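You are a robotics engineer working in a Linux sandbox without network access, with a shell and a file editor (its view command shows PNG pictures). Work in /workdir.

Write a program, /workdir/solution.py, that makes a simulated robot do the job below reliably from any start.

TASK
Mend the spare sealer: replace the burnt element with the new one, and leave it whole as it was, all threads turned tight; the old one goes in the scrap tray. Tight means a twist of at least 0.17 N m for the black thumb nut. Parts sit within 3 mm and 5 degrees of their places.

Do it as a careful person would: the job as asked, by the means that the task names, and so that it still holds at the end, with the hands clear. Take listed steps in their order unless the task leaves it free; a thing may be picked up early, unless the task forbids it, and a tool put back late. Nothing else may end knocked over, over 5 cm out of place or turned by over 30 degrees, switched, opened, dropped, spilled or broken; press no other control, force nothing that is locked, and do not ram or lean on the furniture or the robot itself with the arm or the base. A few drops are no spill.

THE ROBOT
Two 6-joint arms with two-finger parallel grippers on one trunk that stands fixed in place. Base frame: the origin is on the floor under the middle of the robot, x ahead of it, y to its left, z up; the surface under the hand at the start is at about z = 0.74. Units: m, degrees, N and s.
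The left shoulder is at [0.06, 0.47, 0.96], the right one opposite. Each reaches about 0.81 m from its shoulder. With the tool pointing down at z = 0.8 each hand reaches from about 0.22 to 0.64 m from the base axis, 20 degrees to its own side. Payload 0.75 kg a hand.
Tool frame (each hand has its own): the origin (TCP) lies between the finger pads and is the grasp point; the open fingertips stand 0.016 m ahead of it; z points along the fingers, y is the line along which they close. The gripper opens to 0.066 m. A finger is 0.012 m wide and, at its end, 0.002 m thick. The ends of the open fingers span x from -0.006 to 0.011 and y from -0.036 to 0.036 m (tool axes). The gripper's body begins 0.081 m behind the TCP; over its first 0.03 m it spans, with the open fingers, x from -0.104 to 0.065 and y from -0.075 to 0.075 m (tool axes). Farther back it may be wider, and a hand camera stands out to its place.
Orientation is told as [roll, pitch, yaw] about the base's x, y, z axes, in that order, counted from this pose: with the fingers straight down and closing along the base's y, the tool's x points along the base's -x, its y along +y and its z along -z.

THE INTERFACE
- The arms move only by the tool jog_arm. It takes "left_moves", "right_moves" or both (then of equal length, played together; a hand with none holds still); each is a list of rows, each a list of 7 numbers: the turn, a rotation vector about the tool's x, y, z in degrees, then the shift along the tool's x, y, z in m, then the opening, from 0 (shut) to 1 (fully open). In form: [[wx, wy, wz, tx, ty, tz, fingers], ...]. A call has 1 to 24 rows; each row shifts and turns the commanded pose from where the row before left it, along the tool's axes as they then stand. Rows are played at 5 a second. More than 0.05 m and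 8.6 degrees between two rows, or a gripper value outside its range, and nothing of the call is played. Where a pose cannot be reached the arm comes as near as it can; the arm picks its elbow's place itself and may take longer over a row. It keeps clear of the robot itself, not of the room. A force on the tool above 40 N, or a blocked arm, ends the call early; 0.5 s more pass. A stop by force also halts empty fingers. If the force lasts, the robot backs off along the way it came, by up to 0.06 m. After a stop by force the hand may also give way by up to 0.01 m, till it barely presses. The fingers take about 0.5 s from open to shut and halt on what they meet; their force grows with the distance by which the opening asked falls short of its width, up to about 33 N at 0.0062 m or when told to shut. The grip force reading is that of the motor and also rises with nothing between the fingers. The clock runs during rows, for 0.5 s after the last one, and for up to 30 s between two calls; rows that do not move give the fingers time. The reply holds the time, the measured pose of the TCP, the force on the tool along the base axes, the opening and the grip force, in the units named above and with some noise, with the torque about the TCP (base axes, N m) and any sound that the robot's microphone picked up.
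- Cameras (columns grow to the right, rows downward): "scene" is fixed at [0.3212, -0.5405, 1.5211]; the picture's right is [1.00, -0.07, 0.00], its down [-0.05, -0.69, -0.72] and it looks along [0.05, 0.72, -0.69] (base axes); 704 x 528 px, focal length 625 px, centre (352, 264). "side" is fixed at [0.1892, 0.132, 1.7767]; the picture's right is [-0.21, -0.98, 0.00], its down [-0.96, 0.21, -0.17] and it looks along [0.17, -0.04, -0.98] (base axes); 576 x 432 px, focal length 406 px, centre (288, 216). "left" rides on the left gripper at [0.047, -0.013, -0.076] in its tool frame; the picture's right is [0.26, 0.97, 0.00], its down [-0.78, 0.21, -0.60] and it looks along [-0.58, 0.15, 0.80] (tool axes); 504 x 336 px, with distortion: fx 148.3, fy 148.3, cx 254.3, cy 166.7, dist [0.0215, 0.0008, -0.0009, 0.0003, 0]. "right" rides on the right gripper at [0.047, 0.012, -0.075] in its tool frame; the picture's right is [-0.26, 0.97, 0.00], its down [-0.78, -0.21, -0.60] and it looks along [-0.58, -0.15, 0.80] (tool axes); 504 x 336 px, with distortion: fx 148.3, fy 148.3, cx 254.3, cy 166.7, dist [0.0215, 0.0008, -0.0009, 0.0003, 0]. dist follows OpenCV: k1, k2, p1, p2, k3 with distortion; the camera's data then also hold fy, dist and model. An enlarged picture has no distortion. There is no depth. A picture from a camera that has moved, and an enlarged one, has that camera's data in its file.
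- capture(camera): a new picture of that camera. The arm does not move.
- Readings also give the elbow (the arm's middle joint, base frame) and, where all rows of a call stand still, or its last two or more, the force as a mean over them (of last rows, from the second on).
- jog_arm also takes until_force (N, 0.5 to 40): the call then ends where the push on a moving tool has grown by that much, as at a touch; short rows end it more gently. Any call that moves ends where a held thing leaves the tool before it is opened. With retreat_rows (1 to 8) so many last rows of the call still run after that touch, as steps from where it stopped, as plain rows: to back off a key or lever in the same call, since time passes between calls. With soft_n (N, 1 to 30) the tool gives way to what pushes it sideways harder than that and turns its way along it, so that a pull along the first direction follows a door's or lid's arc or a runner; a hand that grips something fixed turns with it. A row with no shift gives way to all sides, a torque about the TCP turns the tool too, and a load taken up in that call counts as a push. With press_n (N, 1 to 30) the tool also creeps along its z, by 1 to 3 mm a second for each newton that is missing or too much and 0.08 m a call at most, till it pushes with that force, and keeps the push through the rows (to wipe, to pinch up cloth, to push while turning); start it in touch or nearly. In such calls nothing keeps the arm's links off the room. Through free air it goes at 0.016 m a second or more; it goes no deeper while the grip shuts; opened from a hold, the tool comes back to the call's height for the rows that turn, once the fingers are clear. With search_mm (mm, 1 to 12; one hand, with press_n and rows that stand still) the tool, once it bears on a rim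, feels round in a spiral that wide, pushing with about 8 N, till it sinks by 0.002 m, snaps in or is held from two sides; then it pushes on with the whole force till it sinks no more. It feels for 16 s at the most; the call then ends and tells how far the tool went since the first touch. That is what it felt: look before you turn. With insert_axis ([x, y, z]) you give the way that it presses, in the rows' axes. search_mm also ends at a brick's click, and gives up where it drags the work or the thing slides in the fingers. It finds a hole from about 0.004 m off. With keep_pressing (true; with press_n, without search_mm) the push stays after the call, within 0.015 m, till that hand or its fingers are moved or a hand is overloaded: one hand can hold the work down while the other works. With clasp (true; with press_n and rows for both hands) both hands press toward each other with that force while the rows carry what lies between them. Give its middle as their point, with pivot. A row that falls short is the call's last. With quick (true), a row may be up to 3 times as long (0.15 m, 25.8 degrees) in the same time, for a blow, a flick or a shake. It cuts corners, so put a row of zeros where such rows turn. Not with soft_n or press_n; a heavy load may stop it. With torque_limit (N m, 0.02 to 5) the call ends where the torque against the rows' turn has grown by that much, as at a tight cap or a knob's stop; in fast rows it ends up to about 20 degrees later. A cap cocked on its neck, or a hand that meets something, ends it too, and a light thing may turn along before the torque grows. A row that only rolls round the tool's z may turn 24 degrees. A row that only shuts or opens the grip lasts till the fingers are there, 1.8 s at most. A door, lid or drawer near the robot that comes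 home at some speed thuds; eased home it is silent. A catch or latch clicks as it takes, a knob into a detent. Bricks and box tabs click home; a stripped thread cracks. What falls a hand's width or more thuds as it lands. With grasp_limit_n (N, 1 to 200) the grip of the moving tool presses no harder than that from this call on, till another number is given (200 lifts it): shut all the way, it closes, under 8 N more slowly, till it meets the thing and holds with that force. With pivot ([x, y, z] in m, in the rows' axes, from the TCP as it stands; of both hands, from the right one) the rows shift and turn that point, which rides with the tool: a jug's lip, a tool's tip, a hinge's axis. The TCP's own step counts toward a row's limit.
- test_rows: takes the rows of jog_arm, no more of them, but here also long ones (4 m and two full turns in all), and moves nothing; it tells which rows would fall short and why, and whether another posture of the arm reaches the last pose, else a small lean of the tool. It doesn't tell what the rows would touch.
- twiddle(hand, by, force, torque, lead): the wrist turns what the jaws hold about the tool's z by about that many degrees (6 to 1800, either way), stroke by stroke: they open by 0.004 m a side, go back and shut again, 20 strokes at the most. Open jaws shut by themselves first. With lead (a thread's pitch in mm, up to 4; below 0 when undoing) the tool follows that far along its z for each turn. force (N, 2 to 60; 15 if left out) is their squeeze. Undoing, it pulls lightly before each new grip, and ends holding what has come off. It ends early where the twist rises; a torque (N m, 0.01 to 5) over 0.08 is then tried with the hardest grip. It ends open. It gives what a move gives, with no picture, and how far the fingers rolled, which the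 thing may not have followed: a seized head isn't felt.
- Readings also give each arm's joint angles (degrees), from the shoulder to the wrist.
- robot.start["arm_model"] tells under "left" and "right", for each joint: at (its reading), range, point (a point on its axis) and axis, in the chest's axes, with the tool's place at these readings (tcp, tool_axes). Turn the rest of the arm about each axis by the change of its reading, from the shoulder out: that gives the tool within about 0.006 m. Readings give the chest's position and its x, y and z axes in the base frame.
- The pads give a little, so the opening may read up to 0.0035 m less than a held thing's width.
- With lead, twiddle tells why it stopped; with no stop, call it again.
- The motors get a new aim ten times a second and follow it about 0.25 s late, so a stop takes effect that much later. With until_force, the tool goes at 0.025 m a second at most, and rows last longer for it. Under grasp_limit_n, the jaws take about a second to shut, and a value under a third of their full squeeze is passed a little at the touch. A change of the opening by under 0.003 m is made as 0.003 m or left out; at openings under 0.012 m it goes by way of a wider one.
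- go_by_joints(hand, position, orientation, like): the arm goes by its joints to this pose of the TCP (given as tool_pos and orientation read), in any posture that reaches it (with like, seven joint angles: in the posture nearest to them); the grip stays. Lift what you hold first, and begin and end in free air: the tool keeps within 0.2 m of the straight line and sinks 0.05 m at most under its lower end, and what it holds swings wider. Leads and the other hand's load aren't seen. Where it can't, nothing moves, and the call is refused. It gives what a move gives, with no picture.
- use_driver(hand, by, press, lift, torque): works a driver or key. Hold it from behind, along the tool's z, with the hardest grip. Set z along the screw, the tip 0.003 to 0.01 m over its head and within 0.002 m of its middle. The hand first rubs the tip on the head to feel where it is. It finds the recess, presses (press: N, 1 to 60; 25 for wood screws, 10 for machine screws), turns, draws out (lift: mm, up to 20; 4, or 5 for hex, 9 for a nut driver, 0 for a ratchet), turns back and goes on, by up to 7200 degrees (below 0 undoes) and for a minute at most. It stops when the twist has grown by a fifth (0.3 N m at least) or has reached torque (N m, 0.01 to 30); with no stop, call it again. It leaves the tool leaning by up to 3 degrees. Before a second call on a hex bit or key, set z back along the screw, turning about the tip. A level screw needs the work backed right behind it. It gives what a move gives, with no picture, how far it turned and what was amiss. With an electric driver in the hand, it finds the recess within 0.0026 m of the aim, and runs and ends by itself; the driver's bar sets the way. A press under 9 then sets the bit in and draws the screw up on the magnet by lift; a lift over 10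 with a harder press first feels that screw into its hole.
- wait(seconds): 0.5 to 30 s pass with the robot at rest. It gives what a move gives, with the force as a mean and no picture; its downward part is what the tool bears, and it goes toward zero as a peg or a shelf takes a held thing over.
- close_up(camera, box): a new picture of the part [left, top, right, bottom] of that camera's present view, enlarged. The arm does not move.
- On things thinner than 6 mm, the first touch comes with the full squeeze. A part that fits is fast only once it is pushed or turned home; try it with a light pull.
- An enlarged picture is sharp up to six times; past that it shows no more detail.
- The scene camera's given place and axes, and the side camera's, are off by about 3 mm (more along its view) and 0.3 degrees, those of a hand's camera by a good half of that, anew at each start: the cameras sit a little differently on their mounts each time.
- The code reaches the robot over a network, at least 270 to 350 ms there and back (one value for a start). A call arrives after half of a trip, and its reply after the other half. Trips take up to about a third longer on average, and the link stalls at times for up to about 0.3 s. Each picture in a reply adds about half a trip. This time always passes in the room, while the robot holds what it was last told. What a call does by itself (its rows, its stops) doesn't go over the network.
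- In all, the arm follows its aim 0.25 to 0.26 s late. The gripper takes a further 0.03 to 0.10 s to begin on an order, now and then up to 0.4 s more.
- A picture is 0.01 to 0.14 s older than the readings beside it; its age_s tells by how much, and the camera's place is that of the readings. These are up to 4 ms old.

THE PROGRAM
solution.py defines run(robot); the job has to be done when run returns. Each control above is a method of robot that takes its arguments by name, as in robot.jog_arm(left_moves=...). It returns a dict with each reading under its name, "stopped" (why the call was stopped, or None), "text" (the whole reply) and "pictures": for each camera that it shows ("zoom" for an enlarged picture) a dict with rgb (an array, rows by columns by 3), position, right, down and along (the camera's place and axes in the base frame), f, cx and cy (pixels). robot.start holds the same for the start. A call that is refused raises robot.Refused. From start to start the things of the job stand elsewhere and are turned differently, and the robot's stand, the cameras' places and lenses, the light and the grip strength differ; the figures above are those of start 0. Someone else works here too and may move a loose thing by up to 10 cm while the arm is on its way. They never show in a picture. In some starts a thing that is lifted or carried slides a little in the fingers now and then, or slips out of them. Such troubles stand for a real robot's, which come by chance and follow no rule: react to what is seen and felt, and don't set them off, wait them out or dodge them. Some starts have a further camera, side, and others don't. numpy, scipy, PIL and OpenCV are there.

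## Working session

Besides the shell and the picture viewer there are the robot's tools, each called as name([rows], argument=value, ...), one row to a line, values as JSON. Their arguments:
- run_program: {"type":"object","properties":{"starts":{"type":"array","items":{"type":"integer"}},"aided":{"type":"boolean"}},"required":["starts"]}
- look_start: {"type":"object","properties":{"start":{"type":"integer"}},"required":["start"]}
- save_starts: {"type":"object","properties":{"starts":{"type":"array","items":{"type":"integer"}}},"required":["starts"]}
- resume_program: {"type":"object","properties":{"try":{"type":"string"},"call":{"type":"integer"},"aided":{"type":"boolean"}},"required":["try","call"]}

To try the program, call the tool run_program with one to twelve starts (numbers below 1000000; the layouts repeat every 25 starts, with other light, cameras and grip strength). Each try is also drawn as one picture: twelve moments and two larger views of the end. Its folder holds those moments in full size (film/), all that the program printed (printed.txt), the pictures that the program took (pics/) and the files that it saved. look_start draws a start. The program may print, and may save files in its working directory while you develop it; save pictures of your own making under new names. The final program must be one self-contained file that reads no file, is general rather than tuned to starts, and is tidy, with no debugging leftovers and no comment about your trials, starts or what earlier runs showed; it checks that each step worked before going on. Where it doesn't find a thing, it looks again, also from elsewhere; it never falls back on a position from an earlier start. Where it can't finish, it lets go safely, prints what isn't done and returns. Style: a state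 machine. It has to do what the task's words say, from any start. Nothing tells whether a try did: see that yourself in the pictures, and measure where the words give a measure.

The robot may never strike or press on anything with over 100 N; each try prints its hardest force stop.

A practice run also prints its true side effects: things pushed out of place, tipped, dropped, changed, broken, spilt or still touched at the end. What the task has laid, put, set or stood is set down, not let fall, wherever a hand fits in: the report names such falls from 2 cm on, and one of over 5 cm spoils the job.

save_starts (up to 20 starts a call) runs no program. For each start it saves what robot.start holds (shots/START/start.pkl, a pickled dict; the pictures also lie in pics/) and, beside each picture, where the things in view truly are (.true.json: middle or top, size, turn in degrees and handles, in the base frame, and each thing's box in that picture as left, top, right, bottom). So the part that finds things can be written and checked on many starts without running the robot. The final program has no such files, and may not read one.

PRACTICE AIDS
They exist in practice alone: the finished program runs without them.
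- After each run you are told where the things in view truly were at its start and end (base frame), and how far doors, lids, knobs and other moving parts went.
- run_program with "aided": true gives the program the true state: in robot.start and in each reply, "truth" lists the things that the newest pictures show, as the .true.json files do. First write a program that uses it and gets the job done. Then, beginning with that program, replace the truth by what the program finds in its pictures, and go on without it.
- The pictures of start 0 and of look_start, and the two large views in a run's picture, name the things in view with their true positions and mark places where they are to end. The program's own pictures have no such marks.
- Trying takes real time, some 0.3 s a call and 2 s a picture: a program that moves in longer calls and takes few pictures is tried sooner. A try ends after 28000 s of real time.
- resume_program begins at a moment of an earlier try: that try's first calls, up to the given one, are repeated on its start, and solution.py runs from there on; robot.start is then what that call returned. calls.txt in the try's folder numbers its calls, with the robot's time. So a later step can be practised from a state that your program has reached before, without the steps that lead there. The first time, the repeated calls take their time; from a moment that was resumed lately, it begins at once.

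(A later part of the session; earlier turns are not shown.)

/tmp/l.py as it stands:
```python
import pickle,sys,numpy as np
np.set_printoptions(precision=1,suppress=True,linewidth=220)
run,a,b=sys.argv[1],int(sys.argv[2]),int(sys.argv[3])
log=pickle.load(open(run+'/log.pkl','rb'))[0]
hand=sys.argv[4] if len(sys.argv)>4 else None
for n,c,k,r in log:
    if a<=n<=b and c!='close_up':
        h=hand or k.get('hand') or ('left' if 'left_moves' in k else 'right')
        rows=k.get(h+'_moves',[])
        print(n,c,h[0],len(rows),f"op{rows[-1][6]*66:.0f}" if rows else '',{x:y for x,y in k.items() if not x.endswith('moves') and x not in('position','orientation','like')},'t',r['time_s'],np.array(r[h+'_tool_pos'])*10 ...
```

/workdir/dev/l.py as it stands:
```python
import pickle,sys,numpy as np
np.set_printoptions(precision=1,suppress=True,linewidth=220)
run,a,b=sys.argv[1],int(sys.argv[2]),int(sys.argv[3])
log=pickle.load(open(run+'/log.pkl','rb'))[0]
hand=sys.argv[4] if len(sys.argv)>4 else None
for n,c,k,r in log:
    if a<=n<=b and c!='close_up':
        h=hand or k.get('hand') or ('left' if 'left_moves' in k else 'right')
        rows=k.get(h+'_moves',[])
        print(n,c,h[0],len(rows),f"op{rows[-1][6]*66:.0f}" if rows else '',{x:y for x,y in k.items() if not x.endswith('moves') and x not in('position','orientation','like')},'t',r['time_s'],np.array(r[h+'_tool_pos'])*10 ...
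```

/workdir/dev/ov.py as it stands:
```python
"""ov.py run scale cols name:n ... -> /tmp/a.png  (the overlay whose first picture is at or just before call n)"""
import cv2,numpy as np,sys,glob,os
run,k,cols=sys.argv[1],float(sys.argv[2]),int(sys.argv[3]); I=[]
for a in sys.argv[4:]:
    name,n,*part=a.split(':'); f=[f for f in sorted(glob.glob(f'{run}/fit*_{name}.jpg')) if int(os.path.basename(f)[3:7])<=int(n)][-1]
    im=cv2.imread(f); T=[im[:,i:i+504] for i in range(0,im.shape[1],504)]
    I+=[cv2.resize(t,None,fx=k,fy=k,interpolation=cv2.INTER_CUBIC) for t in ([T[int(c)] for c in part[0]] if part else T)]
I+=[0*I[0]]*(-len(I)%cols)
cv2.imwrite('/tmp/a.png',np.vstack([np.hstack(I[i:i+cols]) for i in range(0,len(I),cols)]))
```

```bash
cd /workdir; grep -v "sight\|truth\|see .* nut  " runs/020_start0/dbg.txt | sed 's/ sd (.*) onS/ onS/; s/   / /' | cut -c1-190
```

```text
[354] STATE take [('burnt element', 'scrap tray')] t=679
[358] track strip rest True 1.00 37 moved (0.5 3.3 -0.4) onS (45.8 -138.5)
[358] track scrap tray True 0.88 42 moved (-0.8 -3.7 1.1) onS (16.3 121.4)
[358] see burnt element  True 0.84 203 n0/9 moved (0.9 0.2 -0.2 -0.0 0.1 0.1) onS (-0.9 -0.2 59.8)
[363] see burnt element  True 0.78 190 n0/9 moved (-0.1 0.2 0.4 -0.1 -0.2 0.1) onS (-0.8 -0.4 60.2)
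[368] STATE set_down [('burnt element', 'scrap tray')] t=696
[372] see burnt element held True 0.81 187 n0/14 moved (0.1 0.4 -0.5 -0.1 0.2 -0.1) onS (11.9 120.6 142.1)
[372] track scrap tray True 1.00 22 moved (-0.0 -1.3 -0.2) onS (16.4 119.6)
[376] see burnt element held True 0.79 137 n0/14 moved (-0.3 0.1 0.5 -0.2 -0.2 0.1) onS (10.2 118.1 47.2)
[376] track scrap tray True 0.63 19 moved (0.0 0.0 0.0) onS (16.4 119.6)
[383] see burnt element  True 0.88 92 n2/3 moved (-0.5 -1.9 1.1 -0.1 -0.1 -1.2) onS (9.6 119.3 5.1)
[383] STATE take [('new element', 'sealer')] t=715
[388] see new element  True 0.97 231 n0/1 moved (-1.9 0.1 3.3 -0.1 -0.1 -0.2) onS (49.2 -181.5 16.5)
[393] see new element  True 0.99 263 n0/1 moved (0.4 0.1 -0.1 -0.1 0.0 0.1) onS (49.4 -180.7 16.4)
[399] STATE fit [('new element', 'sealer')] t=740
[402] see new element held True 0.84 134 n0/14 moved (-0.3 0.1 -0.2 -0.0 0.6 -0.1) onS (-4.1 2.7 138.5)
[407] see new element held True 0.81 187 n0/14 moved (0.5 0.0 -0.5 -0.1 -0.2 0.1) onS (1.1 -1.5 82.1)
[413] see new element held True 0.84 134 n0/14 moved (-0.4 -0.1 -0.3 -0.0 0.2 -0.1) onS (-0.5 -0.2 82.7)
[413] hover (np.float64(0.6991323772547827), np.float64(22.832171820971))
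[416] see new element held True 0.97 156 n0/1 moved (-0.1 0.2 1.2 0.6 0.9 0.0) onS (0.0 -0.0 61.5)
[416] fit 0.7491467683659948 2.9531726246244947
[416] TROUBLE the new element did not go onto its studs
[416] STATE back_off [('new element', 'sealer')] t=758
[417] STATE fit [('new element', 'sealer')] t=761
[420] see new element held True 0.82 132 n0/14 moved (0.3 0.2 0.7 0.2 -0.5 0.1) onS (1.2 1.6 142.5)
[420] TROUBLE the sealer is not where it was
[420] STATE back_off [('new element', 'sealer')] t=763
[421] STATE search [('new element', 'sealer')] t=765
[424] STATE fit [('new element', 'sealer')] t=770
[427] see new element held True 0.87 128 n3/4 moved (0.7 -0.4 -6.2 0.3 -6.6 0.3) onS (-1.0 -0.1 132.1)
[427] TROUBLE the sealer is not where it was
[427] STATE back_off [('new element', 'sealer')] t=774
[428] STATE search [('new element', 'strip rest')] t=776
[431] STATE set_down [('new element', 'strip rest')] t=780
[434] see new element held True 0.96 160 n0/1 moved (0.3 -0.5 1.2 0.1 -0.0 0.3) onS (50.1 -181.3 138.2)
[434] track strip rest True 0.77 24 moved (-0.1 -0.5 -0.0) onS (45.1 -138.1)
[438] see new element held True 0.96 157 n0/1 moved (-0.4 0.5 -0.9 0.3 -0.0 -0.1) onS (48.2 -180.3 45.1)
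[438] track strip rest True 0.96 27 moved (-0.1 -0.3 -0.1) onS (45.2 -139.1)
[444] see new element  True 1.00 179 n0/1 moved (0.1 -0.5 2.2 -0.1 -0.6 -0.3) onS (49.4 -181.1 18.2)
[444] STATE take [('new element', 'sealer')] t=798
[448] see new element  True 0.98 237 n0/1 moved (-0.3 -0.2 -2.5 -0.2 1.0 -0.2) onS (48.5 -181.0 15.7)
[453] see new element  True 0.99 242 n0/1 moved (0.2 0.8 0.8 -0.2 -0.6 0.1) onS (48.7 -180.2 16.5)
[458] STATE fit [('new element', 'sealer')] t=816
[461] see new element held True 0.83 146 n5/14 moved (0.1 0.0 -0.9 0.0 0.5 0.0) onS (-3.4 2.0 140.5)
[465] see new element held True 0.84 147 n5/14 moved (-0.1 0.0 -0.1 -0.2 0.1 -0.1) onS (1.3 -1.2 86.6)
[469] see new element held True 0.90 159 n0/1 moved (-0.2 -0.1 0.2 -0.2 -0.2 0.1) onS (0.2 -0.2 83.6)
[469] hover (np.float64(0.24327695265286486), np.float64(23.827580986476068))
[472] see new element held True 0.93 160 n0/1 moved (-0.3 0.5 0.3 0.0 -0.0 -0.1) onS (-0.0 1.5 67.1)
[472] fit 1.083504086189174 7.716251019099881
[472] TROUBLE the new element did not go onto its studs
[472] STATE back_off [('new element', 'sealer')] t=831
[473] STATE fit [('new element', 'sealer')] t=834
[476] see new element held True 0.84 142 n5/14 moved (0.1 -0.5 -0.3 0.2 0.2 -0.0) onS (1.5 1.2 143.2)
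[480] see new element held True 0.86 150 n5/14 moved (0.2 0.3 -0.3 -0.1 0.1 0.0) onS (-1.1 0.2 85.8)
[483] see new element held True 0.90 155 n0/1 moved (0.1 -0.3 0.5 -0.1 -0.2 0.1) onS (0.2 -0.7 83.1)
[483] hover (np.float64(0.8642722775808308), np.float64(23.774992826542164))
[486] see new element held True 0.98 170 n0/1 moved (-0.0 0.3 0.3 0.1 -0.1 0.1) onS (-0.2 0.1 60.0)
[486] fit 0.6656761189789833 0.09837186812680643
[491] see new element  True 0.99 238 n0/1 moved (0.2 -0.3 0.2 -0.1 -0.0 0.0) onS (-0.2 -0.5 60.2)
[491] fitted (np.float64(0.8864564204503468), np.float64(0.3185301695840803))
[491] STATE take [('cover', 'sealer')] t=851
[496] see cover  True 0.95 195 n0/1 moved (0.4 3.7 -0.3 -0.1 0.2 -0.2) onS (41.0 -102.0 16.0)
[501] see cover  True 0.90 181 n0/1 moved (0.2 -0.3 0.7 0.0 -0.2 0.1) onS (40.9 -102.5 16.7)
[506] STATE fit [('cover', 'sealer')] t=875
[509] see cover held True 0.86 126 n8/14 moved (-0.3 0.4 0.6 0.1 -0.3 -0.1) onS (-2.2 -0.6 138.4)
[509] TROUBLE the sealer is not where it was
[509] STATE back_off [('cover', 'sealer')] t=877
[510] STATE search [('cover', 'sealer')] t=880
[513] STATE fit [('cover', 'sealer')] t=884
[516] see cover held True 0.85 123 n0/14 moved (0.2 -0.3 -0.2 -0.0 0.1 0.0) onS (0.5 0.5 137.0)
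[516] TROUBLE the sealer is not where it was
[516] STATE back_off [('cover', 'sealer')] t=888
[517] STATE search [('cover', 'sealer')] t=890
[520] STATE fit [('cover', 'sealer')] t=894
[523] see cover held True 0.84 121 n0/14 moved (0.4 0.3 -0.6 -0.0 0.1 -0.0) onS (0.1 0.1 137.0)
[523] TROUBLE the sealer is not where it was
[523] STATE back_off [('cover', 'sealer')] t=898
[524] STATE search [('cover', 'strip rest')] t=901
[527] STATE set_down [('cover', 'strip rest')] t=905
[530] see cover held True 0.84 122 n0/14 moved (0.2 -0.6 -0.2 0.0 0.3 0.0) onS (42.1 -93.1 136.1)
[530] track strip rest True 0.92 54 moved (-0.8 -0.0 0.1) onS (45.2 -138.3)
[534] see cover held True 0.88 129 n0/1 moved (-0.3 -0.1 -0.3 -0.3 -0.1 0.0) onS (41.3 -94.6 46.7)
[534] track strip rest True 0.90 47 moved (-0.0 -0.4 -0.0) onS (45.3 -138.9)
[541] see cover  True 0.94 197 n0/1 moved (-0.2 0.5 0.3 -0.1 -0.1 -0.0) onS (42.2 -95.2 16.3)
[541] STATE take [('cover', 'sealer')] t=922
[545] see cover  True 0.96 198 n0/1 moved (0.0 0.2 -0.1 -0.1 0.0 0.1) onS (42.0 -95.3 16.2)
[550] see cover  True 0.91 183 n0/1 moved (0.2 -0.7 0.6 0.0 -0.1 -0.0) onS (41.9 -95.7 16.8)
[555] STATE fit [('cover', 'sealer')] t=940
[558] see cover held True 0.81 118 n1/14 moved (0.3 0.0 -0.2 0.1 -0.3 0.2) onS (-3.1 1.2 137.2)
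[562] see cover held True 0.95 139 n0/1 moved (0.3 0.2 -0.4 -0.0 0.3 -0.1) onS (0.2 0.2 77.0)
[566] see cover held True 0.96 140 n0/1 moved (0.2 -0.0 -0.1 -0.1 0.0 -0.0) onS (-0.1 0.1 74.3)
[566] hover (np.float64(0.14296161175771094), np.float64(16.92835041931774))
[569] see cover held True 0.97 141 n0/1 moved (-0.3 -0.1 0.1 0.1 0.1 -0.0) onS (1.0 0.4 57.2)
[569] fit 1.0441143501604475 0.19546040367966755
[574] see cover  True 0.99 192 n0/1 moved (0.1 0.6 -0.0 -0.1 0.0 0.1) onS (1.0 -0.4 57.5)
[574] fitted (np.float64(1.0778214452943093), np.float64(0.006533486603663152))
[574] STATE take [('rear nut', 'sealer')] t=958
[586] STATE fit [('rear nut', 'sealer')] t=977
[589] see rear nut held True 0.91 40 n0/1 moved (-0.5 0.1 -1.3 -0.1 -0.2 0.0) onS (-102.1 1.0 131.0)
[593] see rear nut held True 0.94 40 n0/1 moved (0.2 -0.0 0.4 0.0 -0.0 0.0) onS (-101.4 -0.2 86.2)
[598] see rear nut held True 0.92 39 n0/1 moved (-0.1 0.1 0.3 -0.0 -0.3 0.0) onS (-99.3 -0.1 82.2)
[598] hover (np.float64(0.45489036096497537), np.float64(15.541979758653303))
[601] see rear nut held True 0.96 41 n0/1 moved (0.5 -0.3 0.4 -0.1 -0.5 -0.0) onS (-100.6 -0.4 71.8)
[601] fit 0.42212957932794226 5.275413234428538
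[605] fitted (np.float64(0.3401857860331942), np.float64(5.399875405806872))
[605] STATE tighten [('rear nut', 'sealer')] t=995
[616] lean -29.000000000000004 118.74999999999999 left
[621] tighten 0.33 8 z 72.89 rose -0.9 roll -0.188 [0.11 0.16 0.31] [ 5.4 -8.2  0.7] 6.6 24.4 lag [ 0.02  0.31 -0.18 -0.21 -0.01  0.2 ]
[627] tighten 0.66 8 z 73.03 rose -0.9 roll -0.204 [0.14 0.14 0.34] [ 5.9 -7.4 -2.7] 5.9 24.6 lag [-0.11  0.18 -0.04  0.13 -0.41 -0.31]
[636] tighten 0.99 8 z 72.89 rose -1.1 roll -0.194 [0.14 0.11 0.32] [ 3.4 -6.4 -1.1] 6.3 23.8 lag [ 0.08  0.54  0.05 -0.17 -0.45  0.08]
[643] tighten 1.32 8 z 71.97 rose -0.3 roll -0.043 [0.16 0.01 0.13] [ 7.5 -9.6 -5. ] 6.0 23.9 lag [ 0.12  0.05 -0.01  0.1  -0.1 0.04]
[650] tighten 1.65 8 z 71.42 rose -0.9 roll -0.139 [0.11 0.14 0.25] [ 6.5 -9.1  0.4] 8.3 24.4 lag [ 0.11  0.28 -0.02 -0.14 -0.19  0.19]
[656] tighten 1.98 8 z 71.81 rose -0.5 roll -0.178 [0.03 0.12 0.25] [ 7.4 -9.3 -4.6] 6.6 24.4 lag [-0.05 -0.18  0.02 -0.01 -0.24 -0.24]
[662] tighten 2.31 8 z 71.48 rose -1.1 roll -0.158 [0.11 0.13 0.27] [ 6.3 -7.2 -1.9] 8.9 23.4 lag [ 0.  0.25  0.14 -0.01 -0.63 -0.18]
[668] tighten 2.64 8 z 71.48 rose -0.7 roll -0.184 [0.12 0.11 0.3 ] [ 6.9 -7.3 -2. ] 5.5 24.2 lag [-0.09  0.2 0.    0.25 -0.4  -0.61]
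[674] tighten 2.97 8 z 70.89 rose -0.4 roll -0.145 [0.11 0.11 0.25] [ 5.6 -7.  -0.2] 7.4 24.5 lag [-0.01  0.46 -0.08  0.05 -0.38 -0.15]
[680] tighten 3.30 8 z 70.45 rose -0.9 roll -0.166 [0.07 0.1  0.25] [ 7.5 -9.  -2.5] 5.6 24.2 lag [ 0.04  0.17 -0.13 -0.02  0. -0.15]
[686] tighten 3.63 8 z 70.09 rose -0.9 roll -0.184 [0.12 0.19 0.32] [ 4.6 -7.9 -1.3] 9.3 23.4 lag [-0.03  0.3  -0.06 -0. -0.26 -0.03]
[692] tighten 3.96 8 z 69.93 rose -0.5 roll -0.108 [0.1  0.14 0.21] [ 6.  -8.1 -3. ] 6.1 24.3 lag [-0.01  0.1  -0.17  0.15 -0.05 -0.36]
[698] tighten 4.29 8 z 69.44 rose -1.5 roll -0.188 [0.12 0.1  0.3 ] [ 2.5 -6.2 -1.7] 6.6 24.5 lag [-0.16  0.27  0.11 -0.28 -0.65  0.18]
[704] tighten 4.62 8 z 69.53 rose -0.8 roll -0.156 [0.07 0.1  0.24] [ 6.4 -8.7 -3.7] 5.9 23.9 lag [ 0.02  0.25 -0.11  0.18 -0.21 -0.25]
[711] tighten 4.95 8 z 68.88 rose -1.0 roll -0.170 [0.15 0.05 0.28] [ 4.3 -6.7 -0.7] 4.9 23.6 lag [-0.02  0.29  0.13 -0.4  -0.59  0.39]
[717] tighten 5.28 8 z 68.51 rose -0.9 roll -0.147 [0.07 0.14 0.24] [ 7.6 -8.6 -3.4] 7.9 24.2 lag [-0.07  0.26 -0.06  0.13 -0.34 -0.19]
[723] tighten 5.61 8 z 68.88 rose -0.9 roll -0.205 [0.11 0.12 0.32] [ 5.3 -8.1 -2.5] 8.2 24.5 lag [ 0.02  0.07  0.3  -0.27 -0.69  0.24]
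[729] tighten 5.94 8 z 68.57 rose -0.5 roll -0.186 [0.12 0.11 0.3 ] [ 5.1 -7.5 -2.9] 8.8 23.8 lag [ 0.01  0.18  0.25 -0.41 -0.68  0.25]
[735] tighten 6.27 8 z 68.40 rose -1.3 roll -0.298 [0.01 0.09 0.37] [ 6.  -7.7  0. ] 5.8 23.6 lag [-0.07  0.37 -0.12 -0.1  -0.25 -0.19]
[741] tighten 6.60 8 z 68.15 rose -1.9 roll -0.294 [0.1  0.1  0.41] [ 3.8 -8.3 -2. ] 6.0 23.6 lag [-0.13  0.22  0.07 -0.42 -0.48 -0.02]
[747] tighten 6.93 8 z 68.49 rose -1.7 roll -0.179 [ 0.09 -0.03  0.24] [ 2.3 -4.9 -1.7] 5.7 23.6 lag [-0.39  0.18  0.03 -0.29 -0.71 -0.1 ]
[753] tighten end 5 z 68.06 rose -3.3 roll -0.250 [0.05 0.08 0.33] [ 3.5 -7.9  0.3] 3.6 23.6 lag [-0.13  0.17 -0.01 -0.6  -0.36  0.39]
[759] tighten end 8 z 68.06 rose -0.4 roll -0.137 [0.11 0. 0.21] [ 4.5 -8.3 -0.7] 6.1 23.5 lag [-0.38  0.39 -0.3  -0.14 -0.29 -0.16]
[765] tighten end 11 z 67.79 rose -0.8 roll -0.179 [0.07 0.12 0.27] [ 6.6 -8.1 -3.5] 9.2 23.6 lag [-0.09  0.18  0.07 -0.25 -0.46  0.06]
[771] tighten end 15 z 68.24 rose -1.2 roll -0.289 [0.07 0.1  0.39] [ 5.3 -7.7 -1.5] 14.7 24.0 lag [-0.07  0.26  0.05 -0.53 -0.46  0.12]
[777] tighten end 20 z 67.92 rose -1.4 roll -0.239 [ 0.12 -0.04  0.32] [ 5. -8. -3.] 18.6 24.1 lag [-0.04  0.28 -0.05 -0.35 -0.3  -0.02]
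[783] tighten end 26 z 67.74 rose -1.3 roll -0.555 [-0.08  0.09  0.62] [ 5.8 -8.6 -1.1] 24.6 23.6 lag [-0.06  0.23  0.16 -0.32 -0.63 -0.67]
[789] tighten end 200 z 68.16 rose -0.5 roll -0.531 [-0.07  0.1 0.6 ] [ 7.  -8.5 -3.3] 32.8 22.9 lag [-0.05  0.22  0.13 -0.16 -0.58 -0.86]
[792] STATE take [('front nut', 'sealer')] t=1398
[806] STATE fit [('front nut', 'sealer')] t=1418
[809] see front nut held True 0.95 40 n0/1 moved (-0.0 0.4 -0.7 0.0 0.1 0.0) onS (109.4 -29.7 123.3)
[813] see front nut held True 0.98 42 n0/1 moved (-0.0 -0.2 -0.1 -0.2 -0.0 -0.0) onS (99.1 -1.1 86.4)
[818] see front nut held True 0.98 41 n0/1 moved (-0.1 -0.2 0.3 -0.1 -0.1 0.0) onS (100.4 -0.5 82.9)
[818] hover (np.float64(0.6457355338247796), np.float64(16.484392842918485))
[821] see front nut held True 0.99 42 n0/1 moved (0.6 0.5 0.2 -0.0 0.2 0.0) onS (99.6 -0.3 71.6)
[821] fit 0.29177519822423137 5.073606084029972
[825] fitted (np.float64(0.451457823570618), np.float64(5.728194181029989))
[825] STATE tighten [('front nut', 'sealer')] t=1438
[828] track strip rest True 0.88 53 moved (-3.6 1.1 0.2) onS (41.6 -138.0)
[837] lean 20.0 162.50000000000003 left
[842] tighten 0.45 8 z 71.16 rose -0.1 roll -0.189 [ 0.04 -0.03  0.2 ] [-16.2  13.4 2.6] 9.3 23.5 lag [-0.02  0.37 -0.49 -0.04  0.32 -0.04]
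[851] tighten 0.90 8 z 70.66 rose -1.1 roll -0.140 [-0.13 -0.03  0.19] [-16.9  15.6 4.6] 7.0 23.5 lag [-0.16 -0.01  0.73 -0.42 -0.62 -0.14]
[859] tighten 1.35 8 z 70.35 rose 0.4 roll -0.123 [-0.01 -0.06  0.15] [-18.2  15.7 4.7] 9.4 24.4 lag [ 0.02  0.33 -0.27 -0.05  0.1   0.02]
[867] tighten 1.81 8 z 69.95 rose 0.0 roll -0.189 [0.24 0.34 0.05] [ 7.2 -6. 8.8] 9.0 23.5 lag [ 0.11 -0.45  1.62 -0.03 -1.32 -0.17]
[876] tighten 2.26 8 z 69.96 rose -1.0 roll -0.145 [-0.1 0.03  0.17] [-16.3  16.2   5.8] 6.1 24.4 lag [-0.02  0.64 -0.4  -0.2   0.08  0.12]
[884] tighten 2.71 8 z 69.26 rose -0.3 roll -0.085 [ 0.01 -0.15  0.13] [-17.1  15.7 4.6] 5.4 24.1 lag [ 0.05  0.12  0.33 -0.06 -0.32  0.11]
[892] tighten 3.16 8 z 69.03 rose 0.1 roll -0.124 [-0.13 -0.03  0.17] [-16.4  16.3 4. ] 7.6 24.3 lag [-0.02  0.36 -0.1   0.17 -0.04 -0.1 ]
[900] tighten 3.61 8 z 68.90 rose -0.6 roll -0.137 [ 0.06 -0.03  0.14] [-17.2  14.7 2.9] 4.9 24.0 lag [ 0.05  0.48 -0.43 -0.03  0.21  0.15]
[908] tighten 4.06 8 z 68.33 rose -0.2 roll -0.102 [-0.13  0.07  0.12] [-12.8  13.5 4.1] 7.8 24.3 lag [ 0.08  0.37 -0.   -0.01 -0.13 -0.13]
[916] tighten 4.51 8 z 67.91 rose 0.6 roll -0.121 [-0.14 -0.1 0.19] [-16.1  15.4   0.2] 8.9 23.8 lag [ 0.07  0.2  -0.37 -0.04  0.41  0.24]
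[924] tighten 4.97 8 z 67.57 rose 0.4 roll -0.118 [-0.09 -0.12  0.18] [-16.4  16.2 2.2] 7.6 24.4 lag [ 0.02 -0.19  0.7   0.1  -0.52 -0.06]
[932] tighten 5.42 8 z 67.30 rose -0.2 roll -0.132 [-0.16 -0.01  0.18] [-17.2  16.3 2.8] 8.8 23.6 lag [ 0.04  0.52 -0.49  0.19  0.26  0.02]
[940] tighten 5.87 8 z 66.97 rose 0.3 roll -0.112 [-0.18 -0.03  0.17] [-17.3  16.9 1.1] 6.6 24.5 lag [ 0.11 -0.52  1.17  0.11 -0.77 -0.3 ]
[948] tighten 6.32 8 z 66.31 rose -0.4 roll -0.253 [0.08 0.18 0.2 ] [-9.8 10.1  2.2] 7.8 24.5 lag [-0.2 0.2  -0.08 -0.08  0.14 -0.4 ]
[956] tighten 6.77 8 z 66.33 rose -1.5 roll -0.200 [-0.13 -0.02  0.25] [-16.5  13.7 2.2] 8.1 24.5 lag [-0.37 -0.32  1.04 -0.15 -0.53 -0.56]
[964] tighten end 5 z 66.37 rose -1.8 roll -0.150 [0.2  0.15 0.07] [ 9.1 -9.6  6.3] 5.6 24.8 lag [-0.11 -0.65  1.5  -0.05 -0.96 -0.28]
[972] tighten end 8 z 66.06 rose 2.3 roll -0.120 [ 0.02 -0.1 0.15] [-10.9   9.8   2.5] 5.4 23.6 lag [-0.35 -0.42  0.93 -0.05 -0.46 -0.11]
[979] !! stopped in row 17 (left hand): the held thing left the tool; the commanded pose is now the measured one ['stopped in row 17 (left hand): the held thing left the tool; the commanded 
[980] TROUBLE the left hand was stopped: stopped in row 17 (left hand): the held thing left the tool; the commanded pose is now the measured one
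[980] STATE back_off [('front nut', 'sealer')] t=1772
[982] STATE tighten [('front nut', 'sealer')] t=1775
[985] TROUBLE the sealer is not where it was
[985] STATE back_off [('front nut', 'sealer')] t=1780
[987] STATE search [('front nut', 'sealer')] t=1784
[988] STATE tighten [('front nut', 'sealer')] t=1784
[998] track scrap tray True 0.82 27 moved (-0.5 2.8 -0.8) onS (19.7 113.3)
[1001] lean 29.000000000000004 150.00000000000003 left
[1007] tighten 0.42 8 z 66.30 rose -0.4 roll -0.185 [-0.05  0.08  0.19] [-17.9  14.5 2.5] 6.7 24.2 lag [-0.44  0.55 -0.61 -0.37  0.66 -0.03]
[1015] tighten 0.83 8 z 66.73 rose -1.0 roll -0.182 [-0.1 0.02  0.23] [-17.4  14.1   3. ] 7.3 24.3 lag [-0.06  0.73 -1.02 -0.34  0.79  0.14]
[1023] tighten 1.25 8 z 66.51 rose -0.3 roll -0.171 [-0.07  0.04  0.2 ] [-16.1  12.8 3. ] 7.4 24.3 lag [-0.31  0.27 -0.06 -0.48  0.18  0.21]
[1030] TROUBLE the fingers did not close on the front nut
[1030] STATE back_off [('front nut', 'sealer')] t=1858
[1032] STATE tighten [('front nut', 'sealer')] t=1862
[1045] lean 20.0 149.99999999999997 left
[1050] tighten 0.42 8 z 66.41 rose 0.6 roll -0.167 [-0.08 -0.12  0.23] [-17.1  16.1 1.8] 6.4 24.4 lag [-0.1  -0.11  0.33  0.07 -0.17 -0.08]
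[1058] tighten 0.83 8 z 66.91 rose -1.4 roll -0.102 [ 0. -0.1   0.14] [-17.1  17.1   2.7] 7.6 24.3 lag [ 0.04  0.54 -0.7  -0.22  0.55  0.2 ]
[1066] tighten 1.25 8 z 66.98 rose 0.4 roll -0.108 [-0.06 -0.14  0.17] [-17.1  16.2 0.2] 8.5 24.3 lag [-0.09  0.13 -0.34 -0.06  0.35 -0.13]
[1071] track strip rest True 0.87 27 moved (5.1 -0.5 -0.6) onS (41.0 -146.1)
[1074] tighten 1.67 8 z 67.27 rose -1.5 roll -0.184 [-0.01 -0.04  0.21] [-9.8  6.9  1. ] 6.6 24.4 lag [-0.22  0.5  -0.71  0.08  0.76  0.28]
[1083] tighten 2.08 8 z 67.30 rose 0.8 roll -0.194 [-0.09 -0.05  0.24] [-16.2  15.6 0.9] 7.6 24.3 lag [-0.07  0.04  0.04 -0.16  0.17  0.26]
[1091] tighten 2.50 8 z 67.55 rose -0.4 roll -0.122 [-0.05 -0.13  0.18] [-16.3  15.1 1.8] 7.1 24.4 lag [-0.14 -0.13  0.42 -0.13  0.05 -0.08]
[1099] tighten 2.92 8 z 67.45 rose -0.1 roll -0.149 [-0.05 -0.07  0.19] [-15.7  15.7 0.9] 7.6 24.3 lag [ 0.05  0.53 -0.8  -0.04  0.65  0.08]
[1108] tighten 3.33 8 z 67.44 rose 0.0 roll -0.189 [-0.1  -0.06  0.24] [-16.1  14.4 1.2] 8.5 24.3 lag [ 0.2   0.25 -0.43 -0.07  0.38  0.28]
[1116] tighten 3.75 8 z 66.97 rose -1.4 roll -0.187 [-0.01 -0.06  0.22] [-18. 15.1   2. ] 8.0 24.2 lag [-0.33  0.11  0.13 -0.25  0.12 -0.14]
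[1124] tighten 4.17 8 z 66.92 rose -0.8 roll -0.171 [0.08 0.15 0.12] [-9.8  8.8  1.3] 8.9 24.3 lag [ 0.07  0.14 -0.18 -0.08  0.27 -0.07]
[1132] tighten 4.58 8 z 66.97 rose -1.2 roll -0.175 [-0.06 -0.07  0.22] [-16.5  15.2 2.2] 8.3 24.4 lag [ 0.01  0.5  -0.69 -0.06  0.53 -0.08]
[1140] tighten 5.00 8 z 66.96 rose -1.2 roll -0.182 [ 0.04 -0.08  0.21] [-16.6  16.  2.3] 7.5 24.4 lag [-0.19 -0.22  0.75 -0.06 -0.35 -0.03]
[1148] tighten 5.42 8 z 67.16 rose 2.5 roll -0.194 [0.17 0.14 0.13] [-3. 2.9  1.2] 7.3 24.4 lag [-0.04  0.05  0.03 -0.06  0.16 -0.12]
[1156] tighten 5.83 8 z 67.30 rose 0.3 roll -0.176 [ 0.01 -0.08  0.21] [-17.2  14.5 2.3] 8.0 24.4 lag [ 0.07 -0.25  0.84 -0.06 -0.59 -0.09]
[1164] tighten 6.25 8 z 67.49 rose 0.5 roll -0.195 [-0.09 -0.08  0.25] [-16.8  15.9 0.4] 8.3 24.4 lag [ 0.09  0.16 -0.37  0.03  0.43  0.17]
[1172] tighten 6.67 8 z 67.43 rose 0.2 roll -0.152 [ 0.04 -0.15  0.2 ] [-15.8  13.7 2. ] 9.3 24.3 lag [ 0.1   0.39 -0.8  -0.07  0.69  0.35]
[1180] tighten end 5 z 67.09 rose -1.6 roll -0.117 [-0.05 -0.05  0.15] [-16.1  12.9 0.6] 5.9 24.5 lag [-0.14  0.3  -0.35 -0.23  0.52  0.13]
[1189] tighten end 8 z 67.15 rose -1.9 roll -0.163 [ 0.01 -0.06  0.19] [-4.2  3. 3.1] 8.2 24.3 lag [-0.35  0.42 -0.41 -0.02  0.57  0.26]
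[1198] tighten end 11 z 66.95 rose -0.5 roll -0.195 [-0.01 -0.1 0.24] [-16.8  14.6   2.5] 10.7 24.3 lag [ 0.01  0.01  0.04 -0.07  0.15  0.21]
[1207] !! stopped in row 18 (left hand): the held thing left the tool; the commanded pose is now the measured one ['stopped in row 18 (left hand): the held thing left the tool; the commanded
[1208] TROUBLE the left hand was stopped: stopped in row 18 (left hand): the held thing left the tool; the commanded pose is now the measured one
[1208] STATE back_off [('front nut', 'sealer')] t=2226
[1210] STATE tighten [('front nut', 'sealer')] t=2229
[1213] TROUBLE the sealer is not where it was
[1213] STATE back_off [('front nut', 'sealer')] t=2233
[1215] STATE search [('front nut', 'sealer')] t=2237
[1216] STATE tighten [('front nut', 'sealer')] t=2237
[1222] TROUBLE the front nut is not where it was
[1222] STATE back_off [('front nut', 'sealer')] t=2243
[1224] STATE search [('front nut', 'sealer')] t=2246
[1235] track scrap tray True 0.98 52 moved (-0.8 -3.6 1.1) onS (19.9 105.0)
[1237] STATE tighten [('front nut', 'sealer')] t=2254
[1248] lean 20.0 137.5 left
[1254] tighten 0.38 8 z 67.12 rose 0.3 roll -0.174 [-0.01 -0.13  0.23] [-16.3  14.5 1.4] 6.8 24.5 lag [ 0.3   0.44 -0.47 -0.16  0.32 -0.03]
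[1260] tighten 0.76 8 z 66.65 rose 0.4 roll -0.154 [-0.04 -0.18  0.23] [-17.1  15.2 1.9] 8.8 24.5 lag [ 0.02  0.73 -1.01 -0.02  0.76 -0.04]
[1266] tighten 1.15 8 z 66.67 rose 0.1 roll -0.197 [ 0.02 -0.07  0.23] [-16.8  15.2 2.2] 8.3 24.5 lag [-0.04  0.65 -1.   -0.01  0.92 -0.27]
[1272] tighten 1.53 8 z 66.78 rose -0.4 roll -0.206 [-0.03 -0.08  0.25] [-16.8  14.8 1.2] 7.9 24.5 lag [-0.01  0.33 -0.27  0.07  0.34 -0.2 ]
[1278] tighten 1.91 8 z 66.87 rose -0.9 roll -0.191 [ 0. -0.11  0.24] [-17.5  14.2   2.3] 8.1 24.5 lag [-0.14  0.45 -0.45 -0.17  0.73 -0.06]
[1284] tighten 2.29 8 z 66.75 rose -0.8 roll -0.235 [0.23 0.13 0.17] [ 3.7 -4.6  3.4] 8.2 24.5 lag [ 0.  0.18  0.12 -0.03  0.06 -0.06]
[1290] tighten 2.67 8 z 66.75 rose -0.7 roll -0.188 [ 0. -0.12  0.24] [-16.2  14.3   0.9] 8.3 24.5 lag [-0.02  0.79 -1.16 -0.09  1.03  0.15]
[1296] tighten 3.06 8 z 66.68 rose 1.1 roll -0.212 [-0.18 -0.05  0.27] [-16.7  16.3 0.7] 8.3 24.5 lag [ 0.22  0.89 -1.5   0.14  1.   -0.06]
[1302] tighten 3.44 8 z 66.81 rose -0.5 roll -0.189 [-0.07 -0.14  0.26] [-16. 15.    2.1] 7.6 24.5 lag [ 0.13  1.   -1.64 -0.23  1.24  0.22]
[1308] tighten 3.82 8 z 66.83 rose -1.3 roll -0.234 [ 0.01 -0.07  0.27] [-16.7  15.1 2.3] 8.0 24.5 lag [-0.01  0.65 -0.89  0.08  0.74 -0.1 ]
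[1314] tighten 4.20 8 z 66.90 rose -1.1 roll -0.215 [-0.03 -0.08  0.26] [-16.9  14.9 2. ] 8.7 24.5 lag [-0.09  0.53 -0.62  0.01  0.71 -0.4 ]
[1320] tighten 4.58 8 z 66.84 rose 0.1 roll -0.204 [-0.02 -0.09  0.25] [-17.2  14.9 1.1] 7.6 24.5 lag [-0.07  0.73 -1.05 -0.1   1.   -0.2 ]
[1326] tighten 4.97 8 z 66.85 rose 0.2 roll -0.152 [-0.09 -0.13  0.22] [-17.7  15.3 1.6] 8.4 24.5 lag [-0.01  0.52 -0.75 -0.16  0.67 -0.07]
[1332] tighten 5.35 8 z 66.55 rose -0.3 roll -0.214 [-0.01 -0.09  0.26] [-16.2  14.4 1.9] 8.0 24.5 lag [ 0.07  0.76 -1.18 -0.17  0.96 -0.02]
[1338] tighten 5.73 8 z 66.45 rose 2.1 roll -0.195 [-0.02 -0.12  0.25] [-16.6  14.8 1.8] 8.3 24.5 lag [-0.04  0.45 -0.64  0.05  0.66 -0.34]
[1344] tighten 6.11 8 z 66.53 rose -0.7 roll -0.221 [-0.07 -0.07  0.27] [-16.5  14.5 2.2] 7.5 24.6 lag [ 0.11  0.4  -0.39 -0.19  0.29 -0.2 ]
[1350] tighten 6.49 8 z 66.75 rose 2.6 roll -0.223 [-0.02 -0.12  0.28] [-16.6  14.6 1.6] 8.8 24.5 lag [ 0.1   0.29 -0.34 -0.1   0.29 -0.12]
[1356] tighten 6.87 8 z 66.70 rose -0.4 roll -0.203 [ 0. -0.13  0.26] [-15.5  14.5   1.7] 8.1 24.5 lag [-0.04  0.5  -0.59 -0.23  0.65 -0.02]
[1362] tighten end 5 z 66.67 rose 2.2 roll -0.220 [-0.08 -0.1 0.28] [-16.4  15.1   1.2] 5.6 24.6 lag [ 0.18  0.09  0.02 -0.12 -0.03 -0.18]
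[1368] tighten end 8 z 66.66 rose -0.1 roll -0.133 [-0.03 -0.1 0.18] [-16.1  13.1   1.3] 8.3 24.4 lag [-0.35 -0.14  0.69 -0.1  -0.03 -0.35]
[1374] tighten end 11 z 66.70 rose 1.0 roll -0.237 [-0.09 -0.07  0.29] [-16.6  14.7  -0.7] 11.2 24.3 lag [ 0.11  0.23 -0.31 -0.09  0.35 -0.2 ]
[1380] tighten end 15 z 66.77 rose 1.6 roll -0.289 [ 0.08 -0.05  0.31] [-16.3  16.3 1.2] 15.8 24.2 lag [ 0.2  -0.15  0.44  0.17 -0.36 -0.65]
[1386] tighten end 20 z 66.80 rose 0.0 roll -0.327 [-0.05 -0.1 0.39] [-16.5  13.3   1.4] 19.4 24.0 lag [-0.28  0.07  0.46 -0.17  0.05 -0.46]
[1392] tighten end 26 z 66.80 rose 1.0 roll -0.344 [-0.11 -0.14  0.43] [-17.1  15.6 1.4] 23.8 23.9 lag [ 0.18 -0.45  0.96 -0.04 -0.63 -0.61]
[1398] tighten end 200 z 66.78 rose -0.1 roll -0.495 [-0.11 -0.07  0.57] [-16.3  15.1 2.5] 32.7 23.6 lag [-0.08 -0.17  0.94 -0.35 -0.5  -0.89]
[1401] STATE finish [] t=2645
[1404] END
```

```bash
cd /workdir && grep "sight.*False" runs/020_start0/dbg.txt | cut -c1-50; grep -h "^\[\(402\|461\|476\|558\|1222\|1030\)\]" runs/020_start0/dbg.txt | grep -v truth | cut -c1-130; python dev/l.py runs/020_start0 1027 1031 | cut -c1-200; grep -rhoi "stopped[^;]*torque[^;]*;\?[^;]*" runs/*/printed.txt runs/*/dbg.txt | cut -c1-200| head -3;  python dev/ov.py runs/020_start0 0.95 3 sealer:420 sealer:509:0 sealer:985:0 sealer:1213:0 front:1222:1
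```

```text
[376]   sight left False 0.88 14 corr (0.0 0.0 0.0
[383]   sight left False 0.94 29 corr (0.0 0.0 0.0
[393]   sight left False 0.82 23 corr (0.0 0.0 0.0
[420]   sight left False 1.00 25 corr (0.0 0.0 0.0
[422]   sight left False 0.25 19 corr (0.0 0.0 0.0
[422]   sight left False 0.83 24 corr (0.0 0.0 0.0
[422]   sight left False 0.18 14 corr (0.0 0.0 0.0
[427]   sight left False 1.00 24 corr (0.0 0.0 0.0
[429]   sight left False 0.91 21 corr (0.0 0.0 0.0
[429]   sight left False 1.00 24 corr (0.0 0.0 0.0
[429]   sight left False 1.00 24 corr (0.0 0.0 0.0
[453]   sight left False 0.76 19 corr (0.0 0.0 0.0
[509]   sight left False 1.00 26 corr (0.0 0.0 0.0
[511]   sight left False 0.91 20 corr (0.0 0.0 0.0
[516]   sight left False 1.00 22 corr (0.0 0.0 0.0
[518]   sight left False 0.86 19 corr (0.0 0.0 0.0
[518]   sight left False 0.17 18 corr (0.0 0.0 0.0
[523]   sight left False 1.00 22 corr (0.0 0.0 0.0
[525]   sight left False 0.87 20 corr (0.0 0.0 0.0
[985]   sight left False 0.05 3 corr (0.0 0.0 0.0)
[1213]   sight left False 0.03 2 corr (0.0 0.0 0.0
[402]   see new element held True 0.84 134 n0/14 moved (-0.3 0.1 -0.2 -0.0 0.6 -0.1) sd (0.1 0.1 0.4) onS (-4.1 2.7 138.5)
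[402]   sight left True 1.00 31 corr (0.2 -0.6 -1.3) (-0.1 0.0 0.1) S (453.7 111.5 -93.7)
[461]   see new element held True 0.83 146 n5/14 moved (0.1 0.0 -0.9 0.0 0.5 0.0) sd (0.1 0.1 0.4) onS (-3.4 2.0 140.5)
[461]   sight left True 1.00 37 corr (0.1 -0.2 -1.3) (0.0 0.0 0.0) S (453.8 111.0 -93.6)
[476]   see new element held True 0.84 142 n5/14 moved (0.1 -0.5 -0.3 0.2 0.2 -0.0) sd (0.1 0.1 0.4) onS (1.5 1.2 143.2)
[476]   sight left True 1.00 36 corr (-0.0 0.5 -0.9) (0.1 0.0 0.1) S (453.9 110.9 -93.6)
[558]   see cover held True 0.81 118 n1/14 moved (0.3 0.0 -0.2 0.1 -0.3 0.2) sd (0.1 0.1 0.3) onS (-3.1 1.2 137.2)
[558]   sight left True 1.00 43 corr (0.0 1.0 -0.3) (0.1 -0.1 0.0) S (453.7 112.0 -93.7)
[1030] TROUBLE the fingers did not close on the front nut
[1030] STATE back_off [('front nut', 'sealer')] t=1858
[1222]   sight left True 0.97 67 corr (0.4 0.2 0.2) (-0.1 -0.1 -0.0) S (465.6 106.8 -89.2)
[1222]   see front nut  False 0.52 25 n0/9 moved (0.2 -0.2 0.1 -0.2 -0.3 0.0) sd (0.8 0.7 0.8) onS (99.7 0.3 66.8)
[1222] TROUBLE the front nut is not where it was
[1222] STATE back_off [('front nut', 'sealer')] t=2243
1029 jog_arm l 2 op37 {} t 1856.4 [446.7  -2.6 827.7] [ -1.  -30.   25.8] F [-0.9  0.9  2.7] T [0.15, 0.01, -0.03] w 37.3 0.0 
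1030 jog_arm l 2 op0 {'grasp_limit_n': 8} t 1857.8 [445.7  -2.4 824.7] [ -0.8 -30.   25.5] F [-10.7  16.9   1.6] T [0.08, -0.04, -0.07] w 26.6 4.2 
1031 jog_arm l 2 op37 {'grasp_limit_n': 200} t 1860.0 [445.1  -3.7 824.9] [ -1.  -30.   25.5] F [ 3.3 -5.7  0.3] T [0.15, -0.04, 0.06] w 36.7 0.0 
stopped': None, 'text': 'time_s: 0.0\nleft_tool_pos: [0.3333, 0.2524, 1.0593]\nleft_orientation: [0.8, 0.8, -0.2]\nleft_contact_force: [0.8, -0.3, 0.1]\nleft_wrist_torque: [0.03, 0.01, 0.0]\nleft_grip
```

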